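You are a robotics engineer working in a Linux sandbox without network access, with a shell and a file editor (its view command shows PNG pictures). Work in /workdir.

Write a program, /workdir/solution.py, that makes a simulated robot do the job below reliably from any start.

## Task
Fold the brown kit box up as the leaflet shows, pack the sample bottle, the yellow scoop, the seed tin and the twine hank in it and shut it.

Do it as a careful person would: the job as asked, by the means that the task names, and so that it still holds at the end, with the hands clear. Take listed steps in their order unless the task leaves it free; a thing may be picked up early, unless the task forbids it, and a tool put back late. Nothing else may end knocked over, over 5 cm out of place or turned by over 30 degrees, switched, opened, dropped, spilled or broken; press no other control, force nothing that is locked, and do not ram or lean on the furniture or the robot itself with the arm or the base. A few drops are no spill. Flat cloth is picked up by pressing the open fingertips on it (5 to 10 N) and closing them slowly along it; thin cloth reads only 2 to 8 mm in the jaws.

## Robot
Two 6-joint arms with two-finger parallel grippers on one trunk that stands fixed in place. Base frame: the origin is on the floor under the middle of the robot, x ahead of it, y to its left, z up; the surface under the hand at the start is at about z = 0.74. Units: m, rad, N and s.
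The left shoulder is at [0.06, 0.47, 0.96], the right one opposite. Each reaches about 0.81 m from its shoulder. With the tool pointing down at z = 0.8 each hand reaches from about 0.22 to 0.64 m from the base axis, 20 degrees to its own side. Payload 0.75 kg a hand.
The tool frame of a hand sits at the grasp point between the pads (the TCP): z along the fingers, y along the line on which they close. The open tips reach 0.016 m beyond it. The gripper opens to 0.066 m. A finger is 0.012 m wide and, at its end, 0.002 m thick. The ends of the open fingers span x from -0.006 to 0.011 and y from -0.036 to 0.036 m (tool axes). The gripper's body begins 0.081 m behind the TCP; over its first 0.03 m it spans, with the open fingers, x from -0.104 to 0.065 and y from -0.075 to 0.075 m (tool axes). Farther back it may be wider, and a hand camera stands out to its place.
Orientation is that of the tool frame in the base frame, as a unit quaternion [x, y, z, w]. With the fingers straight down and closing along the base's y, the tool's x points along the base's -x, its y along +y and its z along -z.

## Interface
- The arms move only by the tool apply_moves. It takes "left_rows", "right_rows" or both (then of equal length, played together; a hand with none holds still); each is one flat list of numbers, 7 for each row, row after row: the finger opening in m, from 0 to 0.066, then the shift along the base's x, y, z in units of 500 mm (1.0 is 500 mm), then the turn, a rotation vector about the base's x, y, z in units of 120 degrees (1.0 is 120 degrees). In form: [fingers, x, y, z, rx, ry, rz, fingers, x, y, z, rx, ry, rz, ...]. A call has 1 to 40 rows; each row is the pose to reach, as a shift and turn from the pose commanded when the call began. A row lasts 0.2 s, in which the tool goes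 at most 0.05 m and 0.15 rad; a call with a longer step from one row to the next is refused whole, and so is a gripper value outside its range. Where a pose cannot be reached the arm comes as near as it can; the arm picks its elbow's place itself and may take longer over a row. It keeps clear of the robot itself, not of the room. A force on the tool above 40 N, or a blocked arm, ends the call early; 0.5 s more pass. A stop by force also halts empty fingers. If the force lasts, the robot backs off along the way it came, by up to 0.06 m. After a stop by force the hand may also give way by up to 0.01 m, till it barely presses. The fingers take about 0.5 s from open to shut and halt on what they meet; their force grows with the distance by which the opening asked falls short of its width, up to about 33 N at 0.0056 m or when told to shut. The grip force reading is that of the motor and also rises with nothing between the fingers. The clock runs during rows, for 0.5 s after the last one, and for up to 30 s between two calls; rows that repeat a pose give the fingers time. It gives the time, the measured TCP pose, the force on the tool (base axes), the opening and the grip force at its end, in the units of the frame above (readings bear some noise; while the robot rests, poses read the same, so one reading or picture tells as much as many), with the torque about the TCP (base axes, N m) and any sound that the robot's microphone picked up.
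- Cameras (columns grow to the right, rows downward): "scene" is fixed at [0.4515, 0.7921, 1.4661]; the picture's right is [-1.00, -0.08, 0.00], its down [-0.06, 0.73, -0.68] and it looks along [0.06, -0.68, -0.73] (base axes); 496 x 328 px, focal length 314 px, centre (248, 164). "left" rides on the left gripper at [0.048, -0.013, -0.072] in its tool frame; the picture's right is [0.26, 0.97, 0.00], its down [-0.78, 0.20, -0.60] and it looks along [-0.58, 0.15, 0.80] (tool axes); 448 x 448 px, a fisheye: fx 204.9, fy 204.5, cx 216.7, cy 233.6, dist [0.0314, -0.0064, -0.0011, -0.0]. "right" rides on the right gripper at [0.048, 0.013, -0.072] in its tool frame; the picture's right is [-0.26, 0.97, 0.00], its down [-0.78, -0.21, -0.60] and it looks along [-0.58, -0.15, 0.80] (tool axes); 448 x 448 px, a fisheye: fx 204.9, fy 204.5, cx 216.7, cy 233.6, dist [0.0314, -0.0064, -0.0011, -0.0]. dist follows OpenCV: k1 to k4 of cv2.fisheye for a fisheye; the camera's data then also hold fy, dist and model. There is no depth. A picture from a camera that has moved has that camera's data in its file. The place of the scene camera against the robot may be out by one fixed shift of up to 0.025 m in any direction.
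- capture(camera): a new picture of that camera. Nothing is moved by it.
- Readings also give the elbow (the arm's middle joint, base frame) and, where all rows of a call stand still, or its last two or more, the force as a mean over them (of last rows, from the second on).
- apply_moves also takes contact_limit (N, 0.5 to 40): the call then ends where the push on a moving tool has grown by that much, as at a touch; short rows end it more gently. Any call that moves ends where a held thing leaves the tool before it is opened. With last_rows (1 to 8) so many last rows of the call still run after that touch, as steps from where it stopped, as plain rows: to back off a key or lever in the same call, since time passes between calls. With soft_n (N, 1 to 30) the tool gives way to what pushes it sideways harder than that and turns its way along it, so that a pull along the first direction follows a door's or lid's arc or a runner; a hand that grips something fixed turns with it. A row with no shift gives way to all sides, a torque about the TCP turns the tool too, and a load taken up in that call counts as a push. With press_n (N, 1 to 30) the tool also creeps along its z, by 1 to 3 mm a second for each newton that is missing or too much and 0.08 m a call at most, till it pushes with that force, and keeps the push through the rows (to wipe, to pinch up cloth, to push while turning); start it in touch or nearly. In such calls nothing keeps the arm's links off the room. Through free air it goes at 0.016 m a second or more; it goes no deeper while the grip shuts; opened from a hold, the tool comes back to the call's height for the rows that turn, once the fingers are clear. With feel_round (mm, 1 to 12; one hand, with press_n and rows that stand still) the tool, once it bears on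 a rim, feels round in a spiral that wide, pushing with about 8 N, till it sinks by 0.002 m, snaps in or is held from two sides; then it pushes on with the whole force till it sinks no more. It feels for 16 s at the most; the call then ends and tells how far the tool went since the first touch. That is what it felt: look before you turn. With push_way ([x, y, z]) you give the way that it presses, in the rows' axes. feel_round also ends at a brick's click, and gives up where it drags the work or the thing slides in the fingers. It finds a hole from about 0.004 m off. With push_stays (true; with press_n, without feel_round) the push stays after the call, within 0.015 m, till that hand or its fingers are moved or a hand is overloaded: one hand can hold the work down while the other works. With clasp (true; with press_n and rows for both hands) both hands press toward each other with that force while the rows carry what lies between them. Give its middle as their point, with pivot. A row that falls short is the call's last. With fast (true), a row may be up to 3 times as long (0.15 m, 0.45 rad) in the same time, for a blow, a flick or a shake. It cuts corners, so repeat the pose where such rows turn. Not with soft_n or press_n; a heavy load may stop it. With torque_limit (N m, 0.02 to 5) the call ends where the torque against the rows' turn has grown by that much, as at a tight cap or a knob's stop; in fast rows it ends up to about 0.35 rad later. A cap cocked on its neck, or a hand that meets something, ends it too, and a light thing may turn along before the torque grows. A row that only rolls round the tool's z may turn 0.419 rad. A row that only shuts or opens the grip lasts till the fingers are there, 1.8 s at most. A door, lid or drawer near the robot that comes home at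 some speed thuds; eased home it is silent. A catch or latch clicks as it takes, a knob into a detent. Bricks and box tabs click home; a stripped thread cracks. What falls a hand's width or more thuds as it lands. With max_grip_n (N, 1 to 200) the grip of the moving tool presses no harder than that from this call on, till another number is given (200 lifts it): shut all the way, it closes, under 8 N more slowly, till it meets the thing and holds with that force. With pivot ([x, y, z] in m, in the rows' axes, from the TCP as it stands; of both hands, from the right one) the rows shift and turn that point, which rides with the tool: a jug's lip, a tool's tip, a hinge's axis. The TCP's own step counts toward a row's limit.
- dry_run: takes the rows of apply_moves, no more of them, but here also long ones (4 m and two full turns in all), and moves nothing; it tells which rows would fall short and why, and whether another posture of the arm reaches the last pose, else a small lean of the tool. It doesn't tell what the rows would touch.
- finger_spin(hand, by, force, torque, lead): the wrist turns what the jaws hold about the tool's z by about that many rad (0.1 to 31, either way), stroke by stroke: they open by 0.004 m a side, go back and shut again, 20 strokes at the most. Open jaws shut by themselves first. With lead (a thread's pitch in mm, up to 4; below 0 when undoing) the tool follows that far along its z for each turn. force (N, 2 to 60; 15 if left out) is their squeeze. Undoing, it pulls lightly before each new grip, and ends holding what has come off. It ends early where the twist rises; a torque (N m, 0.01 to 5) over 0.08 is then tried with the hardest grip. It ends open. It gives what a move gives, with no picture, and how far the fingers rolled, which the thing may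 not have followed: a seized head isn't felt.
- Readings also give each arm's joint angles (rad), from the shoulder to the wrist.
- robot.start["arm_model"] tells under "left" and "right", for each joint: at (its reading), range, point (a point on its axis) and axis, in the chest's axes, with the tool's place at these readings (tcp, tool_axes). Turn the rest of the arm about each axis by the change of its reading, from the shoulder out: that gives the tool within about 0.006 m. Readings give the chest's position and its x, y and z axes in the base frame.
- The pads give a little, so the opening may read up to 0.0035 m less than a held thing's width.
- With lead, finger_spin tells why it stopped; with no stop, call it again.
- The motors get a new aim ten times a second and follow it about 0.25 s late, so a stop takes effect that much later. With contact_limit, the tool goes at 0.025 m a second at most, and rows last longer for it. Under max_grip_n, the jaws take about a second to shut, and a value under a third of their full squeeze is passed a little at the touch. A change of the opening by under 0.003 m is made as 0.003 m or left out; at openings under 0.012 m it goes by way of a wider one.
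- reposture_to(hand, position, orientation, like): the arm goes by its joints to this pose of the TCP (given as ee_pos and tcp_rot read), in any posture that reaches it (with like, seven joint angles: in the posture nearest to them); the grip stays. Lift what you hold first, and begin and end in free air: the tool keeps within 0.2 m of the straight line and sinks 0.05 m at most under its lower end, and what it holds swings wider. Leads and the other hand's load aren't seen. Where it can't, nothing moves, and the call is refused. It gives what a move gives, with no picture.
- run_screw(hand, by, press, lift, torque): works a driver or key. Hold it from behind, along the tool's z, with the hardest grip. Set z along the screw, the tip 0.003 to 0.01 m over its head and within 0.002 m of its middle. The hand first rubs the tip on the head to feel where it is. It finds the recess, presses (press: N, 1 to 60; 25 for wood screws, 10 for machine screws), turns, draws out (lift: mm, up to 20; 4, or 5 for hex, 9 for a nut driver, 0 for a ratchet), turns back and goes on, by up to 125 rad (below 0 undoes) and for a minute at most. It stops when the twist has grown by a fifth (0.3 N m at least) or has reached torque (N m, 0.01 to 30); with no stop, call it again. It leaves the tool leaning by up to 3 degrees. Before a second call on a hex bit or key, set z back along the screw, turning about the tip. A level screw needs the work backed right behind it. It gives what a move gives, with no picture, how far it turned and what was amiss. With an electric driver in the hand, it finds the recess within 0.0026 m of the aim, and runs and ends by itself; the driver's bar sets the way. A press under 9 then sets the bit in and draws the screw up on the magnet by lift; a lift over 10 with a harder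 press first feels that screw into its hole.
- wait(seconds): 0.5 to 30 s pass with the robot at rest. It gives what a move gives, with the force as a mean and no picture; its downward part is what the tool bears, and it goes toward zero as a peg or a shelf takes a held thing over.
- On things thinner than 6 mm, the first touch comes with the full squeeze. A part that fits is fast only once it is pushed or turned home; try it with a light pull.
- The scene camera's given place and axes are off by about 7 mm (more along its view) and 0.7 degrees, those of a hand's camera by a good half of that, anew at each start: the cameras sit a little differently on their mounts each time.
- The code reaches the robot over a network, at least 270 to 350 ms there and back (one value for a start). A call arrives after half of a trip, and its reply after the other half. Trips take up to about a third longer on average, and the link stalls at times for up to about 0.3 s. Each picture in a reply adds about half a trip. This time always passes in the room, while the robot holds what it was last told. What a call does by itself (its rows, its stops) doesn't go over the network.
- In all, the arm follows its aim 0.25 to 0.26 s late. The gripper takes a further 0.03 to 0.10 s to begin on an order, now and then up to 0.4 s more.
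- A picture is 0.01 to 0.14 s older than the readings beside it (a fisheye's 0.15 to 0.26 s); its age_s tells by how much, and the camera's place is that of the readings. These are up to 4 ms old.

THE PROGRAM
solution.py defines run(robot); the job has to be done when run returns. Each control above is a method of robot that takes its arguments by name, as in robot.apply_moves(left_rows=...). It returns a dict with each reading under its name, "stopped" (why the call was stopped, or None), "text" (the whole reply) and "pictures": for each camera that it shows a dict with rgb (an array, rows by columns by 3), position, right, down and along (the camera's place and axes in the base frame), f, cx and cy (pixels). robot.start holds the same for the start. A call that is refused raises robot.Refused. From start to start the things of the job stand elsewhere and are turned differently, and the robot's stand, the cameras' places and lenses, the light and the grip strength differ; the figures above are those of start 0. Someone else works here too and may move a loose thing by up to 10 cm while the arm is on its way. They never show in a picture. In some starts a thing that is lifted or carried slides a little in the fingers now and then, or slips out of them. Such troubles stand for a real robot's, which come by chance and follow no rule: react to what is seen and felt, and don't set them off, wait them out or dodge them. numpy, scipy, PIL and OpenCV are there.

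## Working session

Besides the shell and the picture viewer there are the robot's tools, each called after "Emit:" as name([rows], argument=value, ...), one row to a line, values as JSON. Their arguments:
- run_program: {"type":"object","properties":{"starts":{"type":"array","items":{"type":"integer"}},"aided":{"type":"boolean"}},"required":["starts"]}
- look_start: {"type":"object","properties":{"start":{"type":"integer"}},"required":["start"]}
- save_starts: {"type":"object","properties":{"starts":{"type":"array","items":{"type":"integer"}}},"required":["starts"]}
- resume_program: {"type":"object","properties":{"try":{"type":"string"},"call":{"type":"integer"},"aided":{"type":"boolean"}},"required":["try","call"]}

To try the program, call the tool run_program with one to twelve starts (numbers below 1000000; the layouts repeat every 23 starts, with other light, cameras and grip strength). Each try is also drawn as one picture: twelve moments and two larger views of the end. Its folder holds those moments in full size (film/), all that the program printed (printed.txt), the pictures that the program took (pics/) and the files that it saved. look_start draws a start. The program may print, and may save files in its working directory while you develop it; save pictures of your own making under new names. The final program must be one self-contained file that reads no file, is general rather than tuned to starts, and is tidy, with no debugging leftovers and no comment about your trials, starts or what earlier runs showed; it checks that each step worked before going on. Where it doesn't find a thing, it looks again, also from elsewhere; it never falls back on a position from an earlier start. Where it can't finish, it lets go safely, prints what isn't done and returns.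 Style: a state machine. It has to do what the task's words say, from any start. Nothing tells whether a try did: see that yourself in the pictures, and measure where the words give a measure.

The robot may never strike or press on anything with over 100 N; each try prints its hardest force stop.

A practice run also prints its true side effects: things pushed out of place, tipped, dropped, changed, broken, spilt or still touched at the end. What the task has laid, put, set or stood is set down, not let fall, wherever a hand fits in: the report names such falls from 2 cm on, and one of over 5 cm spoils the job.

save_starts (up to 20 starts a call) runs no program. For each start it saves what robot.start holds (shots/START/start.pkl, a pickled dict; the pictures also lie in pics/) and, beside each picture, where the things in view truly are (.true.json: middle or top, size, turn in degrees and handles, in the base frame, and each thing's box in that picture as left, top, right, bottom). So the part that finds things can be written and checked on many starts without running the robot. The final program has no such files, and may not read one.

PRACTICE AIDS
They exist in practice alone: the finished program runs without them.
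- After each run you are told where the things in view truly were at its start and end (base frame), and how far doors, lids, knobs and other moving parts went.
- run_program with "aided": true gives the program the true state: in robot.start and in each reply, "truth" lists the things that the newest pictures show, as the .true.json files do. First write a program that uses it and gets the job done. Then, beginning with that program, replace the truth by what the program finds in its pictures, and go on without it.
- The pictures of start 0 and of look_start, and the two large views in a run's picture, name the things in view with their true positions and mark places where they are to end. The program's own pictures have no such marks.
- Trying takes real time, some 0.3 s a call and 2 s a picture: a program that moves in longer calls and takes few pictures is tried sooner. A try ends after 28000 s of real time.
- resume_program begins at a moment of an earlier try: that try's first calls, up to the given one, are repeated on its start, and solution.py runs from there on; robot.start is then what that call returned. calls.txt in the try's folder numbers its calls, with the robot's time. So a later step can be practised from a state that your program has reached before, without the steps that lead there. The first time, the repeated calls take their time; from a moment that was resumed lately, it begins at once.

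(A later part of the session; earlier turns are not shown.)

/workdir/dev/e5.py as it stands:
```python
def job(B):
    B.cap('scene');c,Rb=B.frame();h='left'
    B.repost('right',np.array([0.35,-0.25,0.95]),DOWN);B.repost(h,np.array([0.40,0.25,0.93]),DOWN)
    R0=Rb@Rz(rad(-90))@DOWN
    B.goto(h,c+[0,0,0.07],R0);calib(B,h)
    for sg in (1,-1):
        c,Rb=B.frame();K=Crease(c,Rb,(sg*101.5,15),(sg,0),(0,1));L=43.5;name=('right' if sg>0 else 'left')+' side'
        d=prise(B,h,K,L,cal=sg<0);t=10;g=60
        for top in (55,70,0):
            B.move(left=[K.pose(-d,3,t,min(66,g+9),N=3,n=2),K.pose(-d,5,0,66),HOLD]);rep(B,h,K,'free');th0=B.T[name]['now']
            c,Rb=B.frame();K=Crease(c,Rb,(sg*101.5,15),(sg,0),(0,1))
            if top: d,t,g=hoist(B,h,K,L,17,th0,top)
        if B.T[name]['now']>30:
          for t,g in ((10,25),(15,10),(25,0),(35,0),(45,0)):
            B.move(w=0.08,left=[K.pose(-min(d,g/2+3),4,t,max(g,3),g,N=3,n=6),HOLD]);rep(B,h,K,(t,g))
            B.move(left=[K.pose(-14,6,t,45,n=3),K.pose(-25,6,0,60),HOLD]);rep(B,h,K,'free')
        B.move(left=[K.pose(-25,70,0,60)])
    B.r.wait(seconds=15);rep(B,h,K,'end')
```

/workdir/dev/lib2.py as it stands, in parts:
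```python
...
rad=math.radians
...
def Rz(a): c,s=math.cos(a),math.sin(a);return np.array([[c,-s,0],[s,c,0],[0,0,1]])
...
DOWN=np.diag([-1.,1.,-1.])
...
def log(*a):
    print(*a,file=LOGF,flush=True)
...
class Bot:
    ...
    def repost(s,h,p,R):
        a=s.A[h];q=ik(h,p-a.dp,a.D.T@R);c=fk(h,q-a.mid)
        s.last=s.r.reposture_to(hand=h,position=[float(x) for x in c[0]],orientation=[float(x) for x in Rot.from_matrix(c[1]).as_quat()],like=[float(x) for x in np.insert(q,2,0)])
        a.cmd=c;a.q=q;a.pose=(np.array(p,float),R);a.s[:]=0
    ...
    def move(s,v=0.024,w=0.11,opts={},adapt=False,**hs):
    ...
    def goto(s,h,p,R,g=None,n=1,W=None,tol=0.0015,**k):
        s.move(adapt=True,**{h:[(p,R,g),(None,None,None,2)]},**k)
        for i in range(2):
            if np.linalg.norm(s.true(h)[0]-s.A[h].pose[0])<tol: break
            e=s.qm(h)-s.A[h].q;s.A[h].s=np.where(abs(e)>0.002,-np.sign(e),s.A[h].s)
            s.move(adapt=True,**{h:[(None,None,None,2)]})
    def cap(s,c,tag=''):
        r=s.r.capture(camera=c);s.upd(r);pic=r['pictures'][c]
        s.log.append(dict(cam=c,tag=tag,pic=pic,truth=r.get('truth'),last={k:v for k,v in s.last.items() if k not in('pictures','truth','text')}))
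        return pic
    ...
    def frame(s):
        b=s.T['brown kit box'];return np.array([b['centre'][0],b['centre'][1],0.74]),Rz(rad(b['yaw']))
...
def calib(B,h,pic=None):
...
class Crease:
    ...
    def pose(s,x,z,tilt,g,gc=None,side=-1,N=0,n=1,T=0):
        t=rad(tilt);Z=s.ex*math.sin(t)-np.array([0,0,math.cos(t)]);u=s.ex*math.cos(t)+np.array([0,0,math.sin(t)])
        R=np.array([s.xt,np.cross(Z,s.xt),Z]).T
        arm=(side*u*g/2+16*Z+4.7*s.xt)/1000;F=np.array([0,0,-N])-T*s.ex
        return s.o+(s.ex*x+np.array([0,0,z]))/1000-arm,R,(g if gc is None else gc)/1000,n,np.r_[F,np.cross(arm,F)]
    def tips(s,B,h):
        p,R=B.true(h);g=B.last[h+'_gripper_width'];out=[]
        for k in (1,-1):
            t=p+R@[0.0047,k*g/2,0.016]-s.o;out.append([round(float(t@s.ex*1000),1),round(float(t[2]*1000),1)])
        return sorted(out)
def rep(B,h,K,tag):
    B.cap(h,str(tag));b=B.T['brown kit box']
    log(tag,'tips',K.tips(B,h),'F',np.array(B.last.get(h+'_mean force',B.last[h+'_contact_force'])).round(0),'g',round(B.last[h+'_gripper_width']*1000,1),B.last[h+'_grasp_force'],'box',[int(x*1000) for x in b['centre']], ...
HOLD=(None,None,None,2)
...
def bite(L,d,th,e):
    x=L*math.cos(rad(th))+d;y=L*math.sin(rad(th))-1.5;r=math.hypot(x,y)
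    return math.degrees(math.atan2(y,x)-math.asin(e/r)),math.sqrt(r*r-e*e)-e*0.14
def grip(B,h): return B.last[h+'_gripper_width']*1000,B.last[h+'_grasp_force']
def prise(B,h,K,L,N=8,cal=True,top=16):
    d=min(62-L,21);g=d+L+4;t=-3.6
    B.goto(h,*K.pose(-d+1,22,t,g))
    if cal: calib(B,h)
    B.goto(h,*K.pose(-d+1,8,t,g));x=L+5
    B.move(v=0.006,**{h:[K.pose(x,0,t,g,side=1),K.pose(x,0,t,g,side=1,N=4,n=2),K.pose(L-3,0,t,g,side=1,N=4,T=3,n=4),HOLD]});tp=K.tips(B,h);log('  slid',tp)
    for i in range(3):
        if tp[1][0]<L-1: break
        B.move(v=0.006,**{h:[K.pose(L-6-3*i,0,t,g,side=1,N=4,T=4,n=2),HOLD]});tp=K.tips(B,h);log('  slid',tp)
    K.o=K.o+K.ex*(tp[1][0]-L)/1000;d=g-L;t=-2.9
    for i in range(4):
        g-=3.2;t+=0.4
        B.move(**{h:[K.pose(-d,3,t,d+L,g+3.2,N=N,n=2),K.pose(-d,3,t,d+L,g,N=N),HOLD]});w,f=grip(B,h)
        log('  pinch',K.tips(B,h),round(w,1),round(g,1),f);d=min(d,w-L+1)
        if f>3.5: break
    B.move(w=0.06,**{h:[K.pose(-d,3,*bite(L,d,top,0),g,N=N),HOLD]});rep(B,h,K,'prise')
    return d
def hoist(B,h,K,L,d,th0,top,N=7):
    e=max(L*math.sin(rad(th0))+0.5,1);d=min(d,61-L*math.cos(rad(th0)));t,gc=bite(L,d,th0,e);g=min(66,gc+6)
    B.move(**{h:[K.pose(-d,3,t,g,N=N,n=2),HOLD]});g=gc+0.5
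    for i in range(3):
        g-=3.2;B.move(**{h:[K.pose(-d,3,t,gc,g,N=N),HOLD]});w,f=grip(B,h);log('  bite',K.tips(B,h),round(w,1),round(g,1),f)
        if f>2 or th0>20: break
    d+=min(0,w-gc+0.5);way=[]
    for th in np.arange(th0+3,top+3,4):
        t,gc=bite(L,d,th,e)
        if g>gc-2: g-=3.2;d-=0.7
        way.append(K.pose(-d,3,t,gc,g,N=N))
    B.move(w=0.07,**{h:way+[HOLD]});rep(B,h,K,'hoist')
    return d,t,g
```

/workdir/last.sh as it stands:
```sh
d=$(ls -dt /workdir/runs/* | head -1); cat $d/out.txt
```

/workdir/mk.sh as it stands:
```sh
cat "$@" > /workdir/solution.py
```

Emit:
run_program(starts=[0], aided=true)

```text
start 0: the program ran to its end; ended at 119 s after 62 calls; force stops 0; side effects: none; picture: runs/018_start0/film.png
truly, at the start (base frame, m): brown kit box middle [0.47, 0.252, 0.741], turned -11.0 degrees; sample bottle middle [0.573, -0.021, 0.759], turned -90.0 degrees; brown kit box inside top [0.47, 0.254, 0.743], turned -11.0 degrees; yellow scoop middle [0.574, -0.127, 0.759], turned -90.0 degrees; seed tin middle [0.488, -0.013, 0.759], turned -90.0 degrees; twine hank middle [0.489, -0.123, 0.759], turned -90.0 degrees; brown kit box left front ear middle [0.332, 0.187, 0.741], turned to -0.0 degrees (shut 90.0, open 0.0); brown kit box left side middle [0.349, 0.276, 0.741], turned to 0.0 degrees (shut 90.0, open 0.0); brown kit box wall top middle [0.448, 0.141, 0.741], turned to -0.0 degrees (shut 90.0, open 0.0); brown kit box inner wall middle [0.444, 0.117, 0.741], turned to -0.0 degrees (shut 90.0, open 0.0); brown kit box front wall middle [0.453, 0.166, 0.741], turned to -0.0 degrees (shut 90.0, open 0.0); goods board middle [0.528, -0.068, 0.748], turned -90.0 degrees; brown kit box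 left back ear middle [0.366, 0.362, 0.741], turned to 0.0 degrees (shut 90.0, open 0.0); brown kit box back wall middle [0.487, 0.339, 0.741], turned to -0.0 degrees (shut 90.0, open 0.0); brown kit box right front ear middle [0.574, 0.14, 0.741], turned to -0.0 degrees (shut 90.0, open 0.0); brown kit box right side middle [0.591, 0.229, 0.741], turned to 0.0 degrees (shut 90.0, open 0.0)
truly, at the end (base frame, m): brown kit box middle [0.474, 0.252, 0.742], turned -11.0 degrees; sample bottle middle [0.573, -0.021, 0.759], turned -90.0 degrees; brown kit box inside top [0.474, 0.254, 0.743], turned -11.0 degrees; yellow scoop middle [0.574, -0.127, 0.759], turned -90.0 degrees; seed tin middle [0.488, -0.013, 0.759], turned -90.0 degrees; twine hank middle [0.489, -0.123, 0.759], turned -90.0 degrees; brown kit box left side middle [0.353, 0.276, 0.742], turned to 0.0 degrees (shut 90.0, open 0.0); brown kit box left back ear middle [0.37, 0.362, 0.742], turned to 0.7 degrees (shut 90.0, open 0.0); brown kit box left front ear middle [0.336, 0.187, 0.742], turned to 0.3 degrees (shut 90.0, open 0.0); brown kit box back wall middle [0.491, 0.339, 0.742], turned to 0.0 degrees (shut 90.0, open 0.0); brown kit box front wall middle [0.457, 0.166, 0.742], turned to 0.1 degrees (shut 90.0, open 0.0); brown kit box wall top middle [0.452, 0.141, 0.742], turned to -0.0 degrees (shut 90.0, open 0.0); brown kit box left lid wing middle [0.396, 0.445, 0.742], turned to 0.0 degrees (shut 90.0, open 0.0); brown kit box inner wall middle [0.447, 0.117, 0.742], turned to -0.0 degrees (shut 90.0, open 0.0); brown kit box lid middle [0.507, 0.42, 0.742], turned to -0.0 degrees (shut 90.0, open 0.0); brown kit box right side middle [0.594, 0.228, 0.742], turned to 0.2 degrees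 (shut 90.0, open 0.0)
truly, parts that move: brown kit box left front ear turns from 90 (shut) to 0 (open) degrees: -0 at the start, -0 to 0.3 on the way, 0.3 at the end; brown kit box left side turns from 90 (shut) to 0 (open) degrees: 0 at the start, 0 to 1.1 on the way, 0 at the end; brown kit box wall top turns from 90 (shut) to 0 (open) degrees: -0 at the start, -0 to -0 on the way, -0 at the end; brown kit box inner wall turns from 90 (shut) to 0 (open) degrees: -0 at the start, -0 to -0 on the way, -0 at the end; brown kit box front wall turns from 90 (shut) to 0 (open) degrees: -0 at the start, -0 to 0.1 on the way, 0.1 at the end; brown kit box left back ear turns from 90 (shut) to 0 (open) degrees: 0 at the start, 0 to 0.7 on the way, 0.7 at the end; brown kit box back wall turns from 90 (shut) to 0 (open) degrees: -0 at the start, -0 to -0 on the way, 0 at the end; brown kit box right front ear turns from 90 (shut) to 0 (open) degrees: -0 at the start, -0 to 0.1 on the way, 0.1 at the end
```

```bash
cd /workdir; sh last.sh | cut -c1-170
```

```text
mount left [-0.5  1.1 -3.2] 1.32 0.26
calib left 141 0.17 [1.5 1.1 1.4] [-1.   2.3  3.1]
  slid [[-26.0, 4.7], [39.9, 0.5]]
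  pinch [[-21.2, 3.9], [42.9, 0.9]] 64.2 62.8 4.2
prise tips [[-21.4, 5.0], [40.5, 15.0]] F [12. -6. 10.] g 62.8 0.0 box [466, 254, 741] -11 0 {}
free tips [[-21.9, 5.3], [44.1, 5.6]] F [-19.   8.   3.] g 66.0 0.0 box [465, 254, 742] -11 0 {}
  bite [[-16.0, 3.8], [44.2, 1.5]] 60.2 57.7 7.2
hoist tips [[-12.5, 4.9], [23.7, 34.7]] F [ 4. -4.  1.] g 46.8 0.1 box [472, 259, 741] -10 0 {}
free tips [[-14.4, 5.3], [51.6, 5.3]] F [-20.   9.   3.] g 66.0 0.1 box [464, 255, 742] -11 0 {}
  bite [[-13.7, 3.8], [44.5, 1.9]] 58.2 57.7 2.4
hoist tips [[-10.2, 1.9], [14.4, 36.9]] F [ 6. -4. 12.] g 42.8 0.1 box [476, 261, 741] -11 0 {}
free tips [[-11.6, 5.8], [54.0, 5.9]] F [-20.   8.   3.] g 65.6 0.1 box [468, 261, 742] -12 0 {}
calib left 153 0.14 [ 0.2  2.4 -1.8] [-0.7  1.4  4.2]
  slid [[-24.8, 1.8], [39.9, -1.9]]
  pinch [[-21.0, 1.0], [43.8, -1.5]] 64.8 62.8 0.3
  pinch [[-19.7, 0.9], [43.1, -0.8]] 62.8 59.6 9.9
prise tips [[-19.4, 0.3], [39.7, 10.6]] F [-5.  5. 13.] g 60.0 0.4 box [471, 261, 741] -12 0 {}
free tips [[-20.8, 7.3], [45.2, 6.9]] F [10. -5. -6.] g 66.0 0.1 box [471, 260, 742] -12 0 {}
  bite [[-11.5, 0.9], [45.7, -0.6]] 57.2 57.7 0.1
  bite [[-11.5, 1.0], [44.1, -0.5]] 55.6 54.5 4.2
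hoist tips [[-6.7, -1.5], [25.4, 28.0]] F [-11.   8.  11.] g 43.6 0.0 box [468, 259, 741] -12 0 {'ls': 1.1}
free tips [[-11.8, 7.6], [54.2, 7.4]] F [10. -5. -6.] g 66.0 0.1 box [472, 257, 742] -12 0 {'ls': 1.1}
  bite [[-10.5, 1.0], [46.3, -0.1]] 56.8 57.6 0.0
  bite [[-10.4, 1.0], [43.4, -0.1]] 53.8 54.4 0.1
  bite [[-10.4, 1.0], [43.1, -0.1]] 53.6 51.2 8.9
hoist tips [[-6.2, -2.1], [14.5, 32.8]] F [-18.   9.  14.] g 40.6 0.1 box [469, 254, 741] -12 0 {}
free tips [[-8.9, 7.2], [55.5, 7.2]] F [10. -5. -6.] g 64.4 0.0 box [474, 252, 742] -11 0 {}
end tips [[-24.9, 72.3], [34.7, 72.3]] F [-2.  0. -9.] g 59.6 0.0 box [474, 252, 742] -11 0 {}
```

```bash
cd /workdir; python3 - <<'E'
s=open('/workdir/dev/lib2.py').read()
s=s.replace("    B.move(w=0.06,**{h:[K.pose(-d,3,*bite(L,d,top,0),g,N=N),HOLD]});rep(B,h,K,'prise')","    for th in (6,12,top): B.move(w=0.015,**{h:[K.pose(-d,3,*bite(L,d,th,0),g,N=N),HOLD]});rep(B,h,K,'prise')")
s=s.replace("B.move(w=0.07,**{h:way+[HOLD]});rep(B,h,K,'hoist')","for i in range(0,len(way),5): B.move(w=0.03,**{h:way[i:i+5]+[HOLD]});rep(B,h,K,'hoist')")
s=s.replace("top=16","top=18")
open('/workdir/dev/lib2.py','w').write(s)
E
sed -i 's/K.pose(-d,5,0,66)/K.pose(-d,5,-1,66)/' dev/e5.py; sh mk.sh dev/lib2.py dev/e5.py
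```

```text
(no output)
```

Emit:
run_program(starts=[0], aided=true)

```text
start 0: the program ran to its end; ended at 164 s after 90 calls; force stops 0; side effects: none; picture: runs/019_start0/film.png
truly, at the start (base frame, m): brown kit box middle [0.47, 0.252, 0.741], turned -11.0 degrees; sample bottle middle [0.573, -0.021, 0.759], turned -90.0 degrees; brown kit box inside top [0.47, 0.254, 0.743], turned -11.0 degrees; yellow scoop middle [0.574, -0.127, 0.759], turned -90.0 degrees; seed tin middle [0.488, -0.013, 0.759], turned -90.0 degrees; twine hank middle [0.489, -0.123, 0.759], turned -90.0 degrees; brown kit box left front ear middle [0.332, 0.187, 0.741], turned to -0.0 degrees (shut 90.0, open 0.0); brown kit box left side middle [0.349, 0.276, 0.741], turned to 0.0 degrees (shut 90.0, open 0.0); brown kit box wall top middle [0.448, 0.141, 0.741], turned to -0.0 degrees (shut 90.0, open 0.0); brown kit box inner wall middle [0.444, 0.117, 0.741], turned to -0.0 degrees (shut 90.0, open 0.0); brown kit box front wall middle [0.453, 0.166, 0.741], turned to -0.0 degrees (shut 90.0, open 0.0); goods board middle [0.528, -0.068, 0.748], turned -90.0 degrees; brown kit box left back ear middle [0.366, 0.362, 0.741], turned to 0.0 degrees (shut 90.0, open 0.0); brown kit box back wall middle [0.487, 0.339, 0.741], turned to -0.0 degrees (shut 90.0, open 0.0); brown kit box right front ear middle [0.574, 0.14, 0.741], turned to -0.0 degrees (shut 90.0, open 0.0); brown kit box right side middle [0.591, 0.229, 0.741], turned to 0.0 degrees (shut 90.0, open 0.0)
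truly, at the end (base frame, m): brown kit box middle [0.486, 0.245, 0.742], turned -9.0 degrees; sample bottle middle [0.573, -0.021, 0.759], turned -90.0 degrees; brown kit box inside top [0.486, 0.247, 0.743], turned -9.0 degrees; yellow scoop middle [0.574, -0.127, 0.759], turned -90.0 degrees; seed tin middle [0.488, -0.013, 0.759], turned -90.0 degrees; twine hank middle [0.489, -0.123, 0.759], turned -90.0 degrees; brown kit box left side middle [0.364, 0.265, 0.742], turned to 1.3 degrees (shut 90.0, open 0.0); brown kit box left back ear middle [0.379, 0.352, 0.742], turned to 0.0 degrees (shut 90.0, open 0.0); brown kit box left front ear middle [0.35, 0.176, 0.742], turned to 0.0 degrees (shut 90.0, open 0.0); brown kit box back wall middle [0.5, 0.332, 0.742], turned to 0.0 degrees (shut 90.0, open 0.0); brown kit box front wall middle [0.471, 0.158, 0.742], turned to 0.0 degrees (shut 90.0, open 0.0); brown kit box wall top middle [0.467, 0.134, 0.742], turned to -0.0 degrees (shut 90.0, open 0.0); brown kit box left lid wing middle [0.402, 0.435, 0.742], turned to 0.0 degrees (shut 90.0, open 0.0); brown kit box inner wall middle [0.463, 0.11, 0.742], turned to -0.0 degrees (shut 90.0, open 0.0); brown kit box lid middle [0.514, 0.414, 0.742], turned to -0.0 degrees (shut 90.0, open 0.0); brown kit box right side middle [0.607, 0.225, 0.742], turned to 0.0 degrees (shut 90.0, open 0.0)
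truly, parts that move: brown kit box left front ear turns from 90 (shut) to 0 (open) degrees: -0 at the start, -0 to -0 on the way, 0 at the end; brown kit box left side turns from 90 (shut) to 0 (open) degrees: 0 at the start, 0 to 7.3 on the way, 1.3 at the end; brown kit box wall top turns from 90 (shut) to 0 (open) degrees: -0 at the start, -0 to -0 on the way, -0 at the end; brown kit box inner wall turns from 90 (shut) to 0 (open) degrees: -0 at the start, -0 to -0 on the way, -0 at the end; brown kit box front wall turns from 90 (shut) to 0 (open) degrees: -0 at the start, -0 to -0 on the way, 0 at the end; brown kit box left back ear turns from 90 (shut) to 0 (open) degrees: 0 at the start, 0 to 0.1 on the way, 0 at the end; brown kit box back wall turns from 90 (shut) to 0 (open) degrees: -0 at the start, -0 to -0 on the way, 0 at the end; brown kit box right front ear turns from 90 (shut) to 0 (open) degrees: -0 at the start, -0 to -0 on the way, 0 at the end
```

```bash
cd /workdir; sh last.sh | cut -c1-170 | sed 's/\], \[/|/; s/tips //; s/box .* {/{/'
```

```text
mount left [-0.9  2.4 -4.2] 1.36 0.23
calib left 142 0.18 [0.7 1.4 0.9] [-1.   2.2  3.2]
  slid [[-25.8, 4.3|40.1, -0.1]]
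  pinch [[-21.5, 3.3|43.2, 0.4]] 64.8 62.8 5.7
prise [[-21.4, 3.7|42.9, 6.6]] F [17. -7.  8.] g 64.4 5.0 {'rs': 8.1}
prise [[-21.6, 4.1|40.8, 10.9]] F [16. -7.  8.] g 62.8 0.0 {}
prise [[-21.5, 4.8|40.5, 16.1]] F [12. -5. 10.] g 63.0 0.3 {}
free [[-21.1, 5.9|44.9, 4.8]] F [-20.   9.   3.] g 66.0 0.1 {}
  bite [[-16.1, 3.3|44.5, 0.7]] 60.6 57.7 8.2
hoist [[-15.6, 4.6|37.6, 14.9]] F [12. -6.  8.] g 54.2 0.3 {}
hoist [[-14.3, 6.1|31.5, 28.2]] F [ 8. -7.  7.] g 50.8 0.1 {}
hoist [[-12.5, 4.8|24.0, 34.5]] F [ 5. -5.  0.] g 47.0 0.1 {}
free [[-14.2, 6.1|51.6, 4.9]] F [-21.   9.   3.] g 65.8 0.1 {}
  bite [[-15.2, 3.0|43.4, 0.6]] 58.6 57.7 3.5
hoist [[-14.3, 4.7|38.6, 15.3]] F [14. -7.  7.] g 54.0 0.0 {}
hoist [[-13.8, 6.3|31.4, 29.3]] F [ 7. -7.  7.] g 50.8 0.0 {}
hoist [[-13.2, 3.3|21.1, 35.7]] F [ 3. -1.  5.] g 47.2 0.1 {}
hoist [[-11.1, 1.7|14.0, 36.6]] F [ 4. -2. 13.] g 43.0 0.1 {}
free [[-12.2, 6.3|52.6, 5.1]] F [-21.   9.   3.] g 64.8 0.1 {}
calib left 153 0.14 [-1.6  3.5 -2.6] [-0.7  1.4  4.3]
  slid [[-26.5, 2.5|38.2, -1.5]]
  pinch [[-20.4, 0.3|44.4, -2.1]] 64.8 62.8 0.1
  pinch [[-18.9, 0.2|43.3, -1.5]] 62.2 59.6 8.5
prise [[-19.0, -0.1|43.0, 2.9]] F [-6.  5. 12.] g 62.0 7.2 {'ls': 7.3}
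prise [[-18.1, -0.6|41.4, 6.7]] F [-6.  5. 11.] g 60.0 0.9 {}
prise [[-18.1, -0.7|40.4, 11.0]] F [-7.  6. 13.] g 59.6 0.0 {}
free [[-21.0, 8.5|44.9, 6.8]] F [10. -6. -6.] g 66.0 0.0 {}
  bite [[-10.1, 0.0|47.1, -1.6]] 57.2 57.7 0.0
  bite [[-9.7, -0.1|44.3, -1.6]] 54.0 54.5 0.1
  bite [[-9.7, 0.0|44.0, -1.6]] 53.8 51.3 8.8
hoist [[-8.6, -0.8|41.1, 10.7]] F [-8.  6. 10.] g 51.0 0.1 {}
hoist [[-6.3, -1.9|34.7, 21.6]] F [-11.   8.  11.] g 47.2 0.2 {}
hoist [[-4.7, -2.4|26.4, 27.6]] F [-14.   9.  11.] g 43.2 0.1 {}
free [[-10.9, 8.9|54.9, 7.0]] F [10. -6. -7.] g 65.8 0.1 {}
  bite [[-11.2, 0.2|46.0, -1.0]] 57.2 57.6 0.0
  bite [[-10.7, 0.3|43.2, -1.0]] 54.0 54.4 0.1
  bite [[-10.2, 0.3|42.0, -0.9]] 52.2 51.2 3.8
hoist [[-6.2, -0.9|40.6, 10.8]] F [-7.  6. 10.] g 48.2 0.1 {'ls': 1.3}
hoist [[-4.6, -2.1|33.2, 21.1]] F [-10.   7.   9.] g 44.4 0.0 {'ls': 1.3}
hoist [[-2.9, -2.8|23.3, 27.7]] F [-15.   8.  10.] g 40.2 0.0 {'ls': 1.3}
hoist [[-5.2, -0.8|14.7, 34.9]] F [-20.  10.  16.] g 40.8 0.1 {'ls': 1.3}
free [[-7.5, 8.3|56.5, 6.6]] F [10. -6. -6.] g 64.0 0.0 {'ls': 1.3}
end [[-24.9, 73.1|35.1, 72.6]] F [-2.  0. -8.] g 60.0 0.1 {'ls': 1.3}
```

```bash
cd /workdir; cat > dev/e7.py <<'E'
def job(B):
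    B.cap('scene');c,Rb=B.frame();h='left'
    B.repost('right',np.array([0.35,-0.25,0.95]),DOWN);B.repost(h,np.array([0.40,0.25,0.93]),DOWN)
    R0=Rb@Rz(rad(-90))@DOWN
    B.goto(h,c+[0,0,0.07],R0);calib(B,h)
    for sg in (1,-1):
      name=('right' if sg>0 else 'left')+' side';L=43.5
      for N,sq in ((8,4),(13,8),(16,12)):
        c,Rb=B.frame();K=Crease(c,Rb,(sg*101.5,15),(sg,0),(0,1));d=18.5;g=66;t=-3.6
        B.goto(h,*K.pose(-d+1,22,t,g))
        if sg<0 and N==8: calib(B,h)
        B.goto(h,*K.pose(-d+1,8,t,g));x=L+5
        B.move(v=0.006,**{h:[K.pose(x,0,t,g,side=1),K.pose(x,0,t,g,side=1,N=4,n=2),K.pose(L-3,0,t,g,side=1,N=4,T=3,n=4),HOLD]});tp=K.tips(B,h);z0=tp[1][1]
        K.o=K.o+K.ex*(tp[1][0]-L)/1000;d=g-L;t=-2.6
        for i in range(4):
            g-=3.2
            B.move(**{h:[K.pose(-d,3,t,d+L,g+3.2,N=N,n=3),K.pose(-d,3,t,d+L,g,N=N),HOLD]});w,f=grip(B,h);d=min(d,w-L+1)
            if f>sq: break
        out=f'{sg} N{N} z{K.tips(B,h)[1][1]-z0:.1f} g{w:.1f}/{g:.1f} f{f}: ';top=0
        for th in (5,7,8.5,10,11.5,13,15,18,22,28):
            B.move(w=0.02,**{h:[K.pose(-d,3,*bite(L,d,th,0),g,N=N),HOLD]});B.cap(h,str(th));a=B.T[name]['now'];w,f=grip(B,h)
            out+=f' [{K.tips(B,h)[1][1]-z0:.1f} {a} g{w:.1f} f{f}]';top=max(top,a)
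            if a<top-3 or a<2: break
        log(out)
        B.move(left=[K.pose(-d,3,bite(L,d,th,0)[0],66,N=3,n=2),K.pose(-d,30,0,66),HOLD]);B.cap(h);log('  free',B.T[name]['now'])
        if B.T[name]['now']>4: break
E
sh mk.sh dev/lib2.py dev/e7.py
```

```text
(no output)
```

Emit:
run_program(starts=[0], aided=true)

```text
start 0: the program ran to its end; ended at 146 s after 97 calls; force stops 1, the hardest at 47 N; side effects: kit is still touched; picture: runs/020_start0/film.png
truly, at the start (base frame, m): brown kit box middle [0.47, 0.252, 0.741], turned -11.0 degrees; sample bottle middle [0.573, -0.021, 0.759], turned -90.0 degrees; brown kit box inside top [0.47, 0.254, 0.743], turned -11.0 degrees; yellow scoop middle [0.574, -0.127, 0.759], turned -90.0 degrees; seed tin middle [0.488, -0.013, 0.759], turned -90.0 degrees; twine hank middle [0.489, -0.123, 0.759], turned -90.0 degrees; brown kit box left front ear middle [0.332, 0.187, 0.741], turned to -0.0 degrees (shut 90.0, open 0.0); brown kit box left side middle [0.349, 0.276, 0.741], turned to 0.0 degrees (shut 90.0, open 0.0); brown kit box wall top middle [0.448, 0.141, 0.741], turned to -0.0 degrees (shut 90.0, open 0.0); brown kit box inner wall middle [0.444, 0.117, 0.741], turned to -0.0 degrees (shut 90.0, open 0.0); brown kit box front wall middle [0.453, 0.166, 0.741], turned to -0.0 degrees (shut 90.0, open 0.0); goods board middle [0.528, -0.068, 0.748], turned -90.0 degrees; brown kit box left back ear middle [0.366, 0.362, 0.741], turned to 0.0 degrees (shut 90.0, open 0.0); brown kit box back wall middle [0.487, 0.339, 0.741], turned to -0.0 degrees (shut 90.0, open 0.0); brown kit box right front ear middle [0.574, 0.14, 0.741], turned to -0.0 degrees (shut 90.0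, open 0.0); brown kit box right side middle [0.591, 0.229, 0.741], turned to 0.0 degrees (shut 90.0, open 0.0)
truly, at the end (base frame, m): brown kit box middle [0.469, 0.253, 0.741], turned -11.0 degrees; sample bottle middle [0.573, -0.021, 0.759], turned -90.0 degrees; brown kit box inside top [0.469, 0.254, 0.743], turned -11.0 degrees; yellow scoop middle [0.574, -0.127, 0.759], turned -90.0 degrees; seed tin middle [0.488, -0.013, 0.759], turned -90.0 degrees; twine hank middle [0.489, -0.123, 0.759], turned -90.0 degrees; brown kit box left side middle [0.348, 0.277, 0.742], turned to 1.1 degrees (shut 90.0, open 0.0); brown kit box left back ear middle [0.366, 0.363, 0.742], turned to 0.1 degrees (shut 90.0, open 0.0); brown kit box left front ear middle [0.33, 0.188, 0.742], turned to 0.0 degrees (shut 90.0, open 0.0); brown kit box back wall middle [0.486, 0.339, 0.742], turned to 0.0 degrees (shut 90.0, open 0.0); brown kit box front wall middle [0.451, 0.166, 0.742], turned to 0.0 degrees (shut 90.0, open 0.0); brown kit box left lid wing middle [0.393, 0.446, 0.742], turned to 0.0 degrees (shut 90.0, open 0.0); brown kit box wall top middle [0.446, 0.142, 0.742], turned to -0.0 degrees (shut 90.0, open 0.0); brown kit box inner wall middle [0.441, 0.118, 0.742], turned to -0.0 degrees (shut 90.0, open 0.0); brown kit box lid middle [0.503, 0.42, 0.742], turned to -0.0 degrees (shut 90.0, open 0.0); brown kit box right side middle [0.589, 0.228, 0.744], turned to 5.5 degrees (shut 90.0, open 0.0)
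truly, parts that move: brown kit box left front ear turns from 90 (shut) to 0 (open) degrees: -0 at the start, -0 to -0 on the way, 0 at the end; brown kit box left side turns from 90 (shut) to 0 (open) degrees: 0 at the start, 0 to 1.1 on the way, 1.1 at the end; brown kit box wall top turns from 90 (shut) to 0 (open) degrees: -0 at the start, -0 to -0 on the way, -0 at the end; brown kit box inner wall turns from 90 (shut) to 0 (open) degrees: -0 at the start, -0 to -0 on the way, -0 at the end; brown kit box front wall turns from 90 (shut) to 0 (open) degrees: -0 at the start, -0 to -0 on the way, 0 at the end; brown kit box left back ear turns from 90 (shut) to 0 (open) degrees: 0 at the start, 0 to 0.1 on the way, 0.1 at the end; brown kit box back wall turns from 90 (shut) to 0 (open) degrees: -0 at the start, -0 to 0.1 on the way, 0 at the end; brown kit box right front ear turns from 90 (shut) to 0 (open) degrees: -0 at the start, -0 to -0 on the way, 0 at the end
```

```bash
cd /workdir; sh last.sh | cut -c1-370
```

```text
mount left [-1.   1.1 -3. ] 1.36 0.26
calib left 142 0.15 [1.5 1.3 1.3] [-1.   2.4  3.1]
1 N8 z0.4 g64.8/62.8 f6.7:  [6.3 7.7 g64.6 f5.9] [7.2 8.7 g64.6 f5.6] [8.7 0.0 g62.8 f0.3]
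  free 0.0
1 N13 z0.7 g65.6/62.8 f8.5:  [6.5 7.7 g65.2 f6.7] [7.8 9.3 g65.0 f6.3] [9.0 10.9 g65.0 f6.6] [9.9 0.0 g63.0 f0.2]
  free 0.0
1 N16 z0.7 g65.0/59.6 f19.3:  [6.2 7.6 g64.8 f18.1] [8.0 9.9 g64.6 f17.6] [9.3 11.8 g64.4 f16.9] [10.1 12.6 g64.2 f16.8] [11.6 14.7 g64.0 f16.3] [12.6 15.7 g64.0 f15.5] [14.3 17.9 g63.8 f14.7] [16.7 20.8 g63.4 f13.8] [18.0 5.5 g58.8 f0.1]
  free 5.5
calib left 154 0.2 [ 0.3  3.6 -0.9] [-0.6  2.3  4.1]
-1 N8 z0.0 g53.6/53.2 f1.9:  [3.7 1.1 g53.2 f0.2]
  free 1.1
-1 N13 z-0.3 g52.8/53.2 f0.0:  [3.8 1.0 g52.6 f0.1]
  free 1.0
-1 N16 z-0.4 g52.8/53.2 f0.1:  [3.4 1.1 g52.8 f0.0]
  ! stopped in row 2 (left hand): the force on the tool passed its limit at 47 N (the readings are 
  free 1.1
```

```bash
cd /workdir
python3 - <<'E'
s=open('/workdir/dev/lib2.py').read()
s=s[:s.index('def prise(B')]+'''def prise(B,h,K,L,N=15,cal=True,top=19,sq=15):
    d=min(62-L,21);g=d+L+4;t=-3.8
    B.goto(h,*K.pose(-d+1,22,t,g))
    if cal: calib(B,h)
    B.goto(h,*K.pose(-d+1,8,t,g));x=L+5
    B.move(v=0.006,**{h:[K.pose(x,0,t,g,side=1),K.pose(x,0,t,g,side=1,N=6,n=2),K.pose(L-3,0,t,g,side=1,N=6,T=3,n=4),HOLD]});tp=K.tips(B,h);log('  slid',tp)
    K.o=K.o+K.ex*min(0,tp[1][0]-L)/1000+[0,0,(tp[1][1]+0.3)/1000];d=g-L;t=-2.7
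    for i in range(5):
        g-=3.2
        B.move(**{h:[K.pose(-d,3,t,d+L,g+3.2,N=N,n=3),K.pose(-d,3,t,d+L,g,N=N),HOLD]});w,f=grip(B,h)
        log('  pinch',K.tips(B,h),round(w,1),round(g,1),f,np.round(B.last[h+'_mean force']));d=min(d,w-L+1)
        if f>sq: break
        if f<4+3*i: t+=0.5
    B.move(w=0.025,**{h:[K.pose(-d,3,*bite(L,d,top,0),g,N=N),HOLD]});rep(B,h,K,'prise')
    return d
def hoist(B,h,K,L,d,th0,top,N=13,sq=4.5):
    e=max(L*math.sin(rad(th0))+0.5,1);d=min(d,61-L*math.cos(rad(th0)));t,gc=bite(L,d,th0,e);g=min(66,gc+6)
    B.move(**{h:[K.pose(-d,3,t,g,N=N,n=3),HOLD]});g=gc+0.5
    for i in range(4):
        g-=3.2;B.move(**{h:[K.pose(-d,3,t,gc,g,N=N),HOLD]});w,f=grip(B,h);log('  bite',K.tips(B,h),round(w,1),round(g,1),f)
        if f>10 or th0>20: break
    d+=min(0,w-gc+1);way=[]
    for th in np.arange(th0+3,top+3,4):
        t,gc=bite(L,d,th,e)
        if g>gc-sq: g-=3.2;d-=0.5
        way.append(K.pose(-d,3,t,gc,g,N=N))
    for i in range(0,len(way),4): B.move(w=0.035,**{h:way[i:i+4]+[HOLD]});rep(B,h,K,'hoist')
    return d,t,g
'''
open('/workdir/dev/lib2.py','w').write(s)
E
cat > dev/e5.py <<'E'
def job(B):
    B.cap('scene');c,Rb=B.frame();h='left'
    B.repost('right',np.array([0.35,-0.25,0.95]),DOWN);B.repost(h,np.array([0.40,0.25,0.93]),DOWN)
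    R0=Rb@Rz(rad(-90))@DOWN
    B.goto(h,c+[0,0,0.07],R0);calib(B,h)
    for sg in (1,-1):
        c,Rb=B.frame();K=Crease(c,Rb,(sg*101.5,15),(sg,0),(0,1));L=43.5;name=('right' if sg>0 else 'left')+' side'
        d=prise(B,h,K,L,cal=sg<0);t=10;g=60
        for top in (50,70,0):
            B.move(left=[K.pose(-d,3,t,min(66,g+12),N=5,n=3),K.pose(-d,5,-1,66),HOLD]);rep(B,h,K,'free');th0=B.T[name]['now'];z=K.o[2]
            c,Rb=B.frame();K=Crease(c,Rb,(sg*101.5,15),(sg,0),(0,1));K.o[2]=z
            if th0<3: break
            if top: d,t,g=hoist(B,h,K,L,17,th0,top,N=13 if th0<20 else 9,sq=4.5 if th0<20 else 2.5)
        if B.T[name]['now']>30:
          for t,g in ((10,25),(15,10),(25,0),(35,0),(45,0)):
            B.move(w=0.08,left=[K.pose(-min(d,g/2+3),4,t,max(g,3),g,N=3,n=6),HOLD]);rep(B,h,K,(t,g))
            B.move(left=[K.pose(-14,6,t,45,n=3),K.pose(-25,6,0,60),HOLD]);rep(B,h,K,'free')
        B.move(left=[K.pose(-25,70,0,60)])
E
cat > last.sh <<'E'
d=$(ls -dt /workdir/runs/*/ | head -1); cat $d/out.txt | cut -c1-${1:-200} | sed 's/\], \[/|/; s/tips //; s/\[\[/[/; s/\]\]/]/; s/\. / /g'; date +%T
E
sh mk.sh dev/lib2.py dev/e5.py
```

```text
(no output)
```

Emit:
run_program(starts=[0], aided=true)

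```text
start 0: the program ran to its end; ended at 116 s after 63 calls; force stops 1, the hardest at 40 N; side effects: none; picture: runs/021_start0/film.png
truly, at the start (base frame, m): brown kit box middle [0.47, 0.252, 0.741], turned -11.0 degrees; sample bottle middle [0.573, -0.021, 0.759], turned -90.0 degrees; brown kit box inside top [0.47, 0.254, 0.743], turned -11.0 degrees; yellow scoop middle [0.574, -0.127, 0.759], turned -90.0 degrees; seed tin middle [0.488, -0.013, 0.759], turned -90.0 degrees; twine hank middle [0.489, -0.123, 0.759], turned -90.0 degrees; brown kit box left front ear middle [0.332, 0.187, 0.741], turned to -0.0 degrees (shut 90.0, open 0.0); brown kit box left side middle [0.349, 0.276, 0.741], turned to 0.0 degrees (shut 90.0, open 0.0); brown kit box wall top middle [0.448, 0.141, 0.741], turned to -0.0 degrees (shut 90.0, open 0.0); brown kit box inner wall middle [0.444, 0.117, 0.741], turned to -0.0 degrees (shut 90.0, open 0.0); brown kit box front wall middle [0.453, 0.166, 0.741], turned to -0.0 degrees (shut 90.0, open 0.0); goods board middle [0.528, -0.068, 0.748], turned -90.0 degrees; brown kit box left back ear middle [0.366, 0.362, 0.741], turned to 0.0 degrees (shut 90.0, open 0.0); brown kit box back wall middle [0.487, 0.339, 0.741], turned to -0.0 degrees (shut 90.0, open 0.0); brown kit box right front ear middle [0.574, 0.14, 0.741], turned to -0.0 degrees (shut 90.0, open 0.0); brown kit box right side middle [0.591, 0.229, 0.741], turned to 0.0 degrees (shut 90.0, open 0.0)
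truly, at the end (base frame, m): brown kit box middle [0.472, 0.27, 0.742], turned -10.0 degrees; sample bottle middle [0.573, -0.021, 0.759], turned -90.0 degrees; brown kit box inside top [0.473, 0.272, 0.743], turned -10.0 degrees; yellow scoop middle [0.574, -0.127, 0.759], turned -90.0 degrees; seed tin middle [0.488, -0.013, 0.759], turned -90.0 degrees; twine hank middle [0.489, -0.123, 0.759], turned -90.0 degrees; brown kit box left side middle [0.351, 0.291, 0.742], turned to 0.1 degrees (shut 90.0, open 0.0); brown kit box left back ear middle [0.366, 0.377, 0.742], turned to 1.0 degrees (shut 90.0, open 0.0); brown kit box left front ear middle [0.336, 0.202, 0.742], turned to 0.3 degrees (shut 90.0, open 0.0); brown kit box back wall middle [0.487, 0.357, 0.742], turned to -0.0 degrees (shut 90.0, open 0.0); brown kit box front wall middle [0.457, 0.183, 0.742], turned to 0.1 degrees (shut 90.0, open 0.0); brown kit box wall top middle [0.453, 0.158, 0.742], turned to -0.0 degrees (shut 90.0, open 0.0); brown kit box left lid wing middle [0.391, 0.461, 0.742], turned to 0.0 degrees (shut 90.0, open 0.0); brown kit box inner wall middle [0.449, 0.134, 0.742], turned to -0.0 degrees (shut 90.0, open 0.0); brown kit box lid middle [0.502, 0.439, 0.742], turned to 0.0 degrees (shut 90.0, open 0.0); brown kit box right side middle [0.594, 0.249, 0.744], turned to 6.5 degrees (shut 90.0, open 0.0)
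truly, parts that move: brown kit box left front ear turns from 90 (shut) to 0 (open) degrees: -0 at the start, -0 to 0.3 on the way, 0.3 at the end; brown kit box left side turns from 90 (shut) to 0 (open) degrees: 0 at the start, 0 to 2.1 on the way, 0.1 at the end; brown kit box wall top turns from 90 (shut) to 0 (open) degrees: -0 at the start, -0 to -0 on the way, -0 at the end; brown kit box inner wall turns from 90 (shut) to 0 (open) degrees: -0 at the start, -0 to -0 on the way, -0 at the end; brown kit box front wall turns from 90 (shut) to 0 (open) degrees: -0 at the start, -0 to 0.2 on the way, 0.1 at the end; brown kit box left back ear turns from 90 (shut) to 0 (open) degrees: 0 at the start, 0 to 1 on the way, 1 at the end; brown kit box back wall turns from 90 (shut) to 0 (open) degrees: -0 at the start, -0 to -0 on the way, -0 at the end; brown kit box right front ear turns from 90 (shut) to 0 (open) degrees: -0 at the start, -0 to -0 on the way, -0 at the end
```

```bash
cd /workdir; sh last.sh
```

```text
mount left [-0.8  1.1 -2.8] 1.31 0.25
calib left 142 0.23 [1.5 1.2 1.5] [-1   2.3  3.2]
  slid [-24.5, 4.5|41.3, 0.1]
  pinch [-21.8, 2.9|43.1, -0.1] 65.0 62.8 6.4 [19 -8 18.]
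  pinch [-21.8, 3.0|42.9, -0.1] 64.8 59.6 16.3 [ 7 -3 19.]
prise [-22.0, 4.8|40.0, 17.1] F [14 -7 19.] g 63.2 11.6 box [467, 253, 741] -11 0 {'rs': 21.9}
free [-22.4, 5.7|43.5, 4.7] F [-20   8   3.] g 66.0 0.0 box [467, 253, 742] -11 0 {'rs': 5.4}
  ! stopped in row 5 (left hand): the force on the tool passed its limit at 40 N (the readings are 
  bite [-17.3, 3.4|40.7, 1.6] 58.0 56.8 3.4
  bite [-15.0, 3.5|39.3, 1.9] 54.4 53.6 1.6
  bite [-12.8, 3.5|38.0, 2.1] 50.8 50.4 1.3
  bite [-10.9, 3.5|36.8, 2.2] 47.8 47.2 3.2
hoist [-5.8, 4.7|35.7, 12.7] F [11 -5 11.] g 42.2 5.1 box [460, 256, 741] -11 0 {'rs': 16.9}
hoist [-5.7, 6.2|30.8, 23.4] F [ 8 -7 10.] g 40.4 0.0 box [461, 256, 741] -11 0 {'rs': 6.4}
hoist [-4.8, 4.0|23.2, 27.7] F [ 5 -3  2.] g 36.6 0.1 box [469, 259, 741] -11 0 {'rs': 6.4}
free [2.2, 18.2|68.0, 19.0] F [-22   9   3.] g 65.8 0.1 box [467, 258, 742] -11 0 {'rs': 6.4}
  bite [-13.3, 3.7|42.5, 2.6] 55.8 56.6 0.0
  bite [-12.5, 3.6|40.7, 2.4] 53.2 53.4 1.2
  bite [-12.0, 3.6|39.8, 2.4] 51.8 50.2 5.8
  bite [-9.6, 3.7|37.4, 2.6] 47.0 47.0 0.9
hoist [-5.3, 4.7|35.7, 12.5] F [11 -6 10.] g 41.8 4.5 box [461, 262, 741] -11 0 {'rs': 15.8}
hoist [-5.2, 6.4|31.0, 23.8] F [ 7 -7 10.] g 40.2 0.0 box [462, 263, 741] -11 0 {'rs': 6.5}
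hoist [-5.7, 3.6|21.7, 27.2] F [ 5 -3  2.] g 36.2 0.0 box [469, 266, 741] -10 0 {'rs': 6.5}
hoist [-6.7, 1.3|13.6, 30.8] F [ 6 -5 16.] g 35.8 0.0 box [470, 266, 741] -10 0 {'rs': 6.5}
free [2.6, 17.1|68.6, 18.1] F [-22   9   2.] g 66.0 0.1 box [473, 271, 741] -10 0 {'rs': 6.5}
calib left 153 0.19 [ 0.7  2.1 -0.9] [-0.8  2.4  4.2]
  slid [-19.9, 3.2|46.0, -0.4]
  pinch [-16.2, 1.5|46.2, -0.5] 62.4 62.8 0.1 [-8  4 32.]
  pinch [-14.9, 1.4|44.6, -0.4] 59.6 59.6 1.0 [-7  4 24.]
  pinch [-14.5, 1.6|44.3, -0.1] 58.8 56.4 7.1 [-6  4 17.]
  pinch [-13.0, 1.4|44.2, 0.4] 57.2 53.2 12.9 [-8  5 26.]
  pinch [-9.1, 1.3|44.1, 1.1] 53.2 50.0 9.7 [-11   7  29.]
prise [-8.7, 0.5|39.5, 12.2] F [-7  8 25.] g 49.6 0.0 box [471, 271, 741] -10 0 {'lbe': 1.0, 'rs': 6.5}
free [-12.6, 8.8|53.3, 6.9] F [10 -5 -7.] g 66.0 0.0 box [472, 270, 742] -10 0 {'lbe': 1.0, 'rs': 6.5}
01:44:04
```

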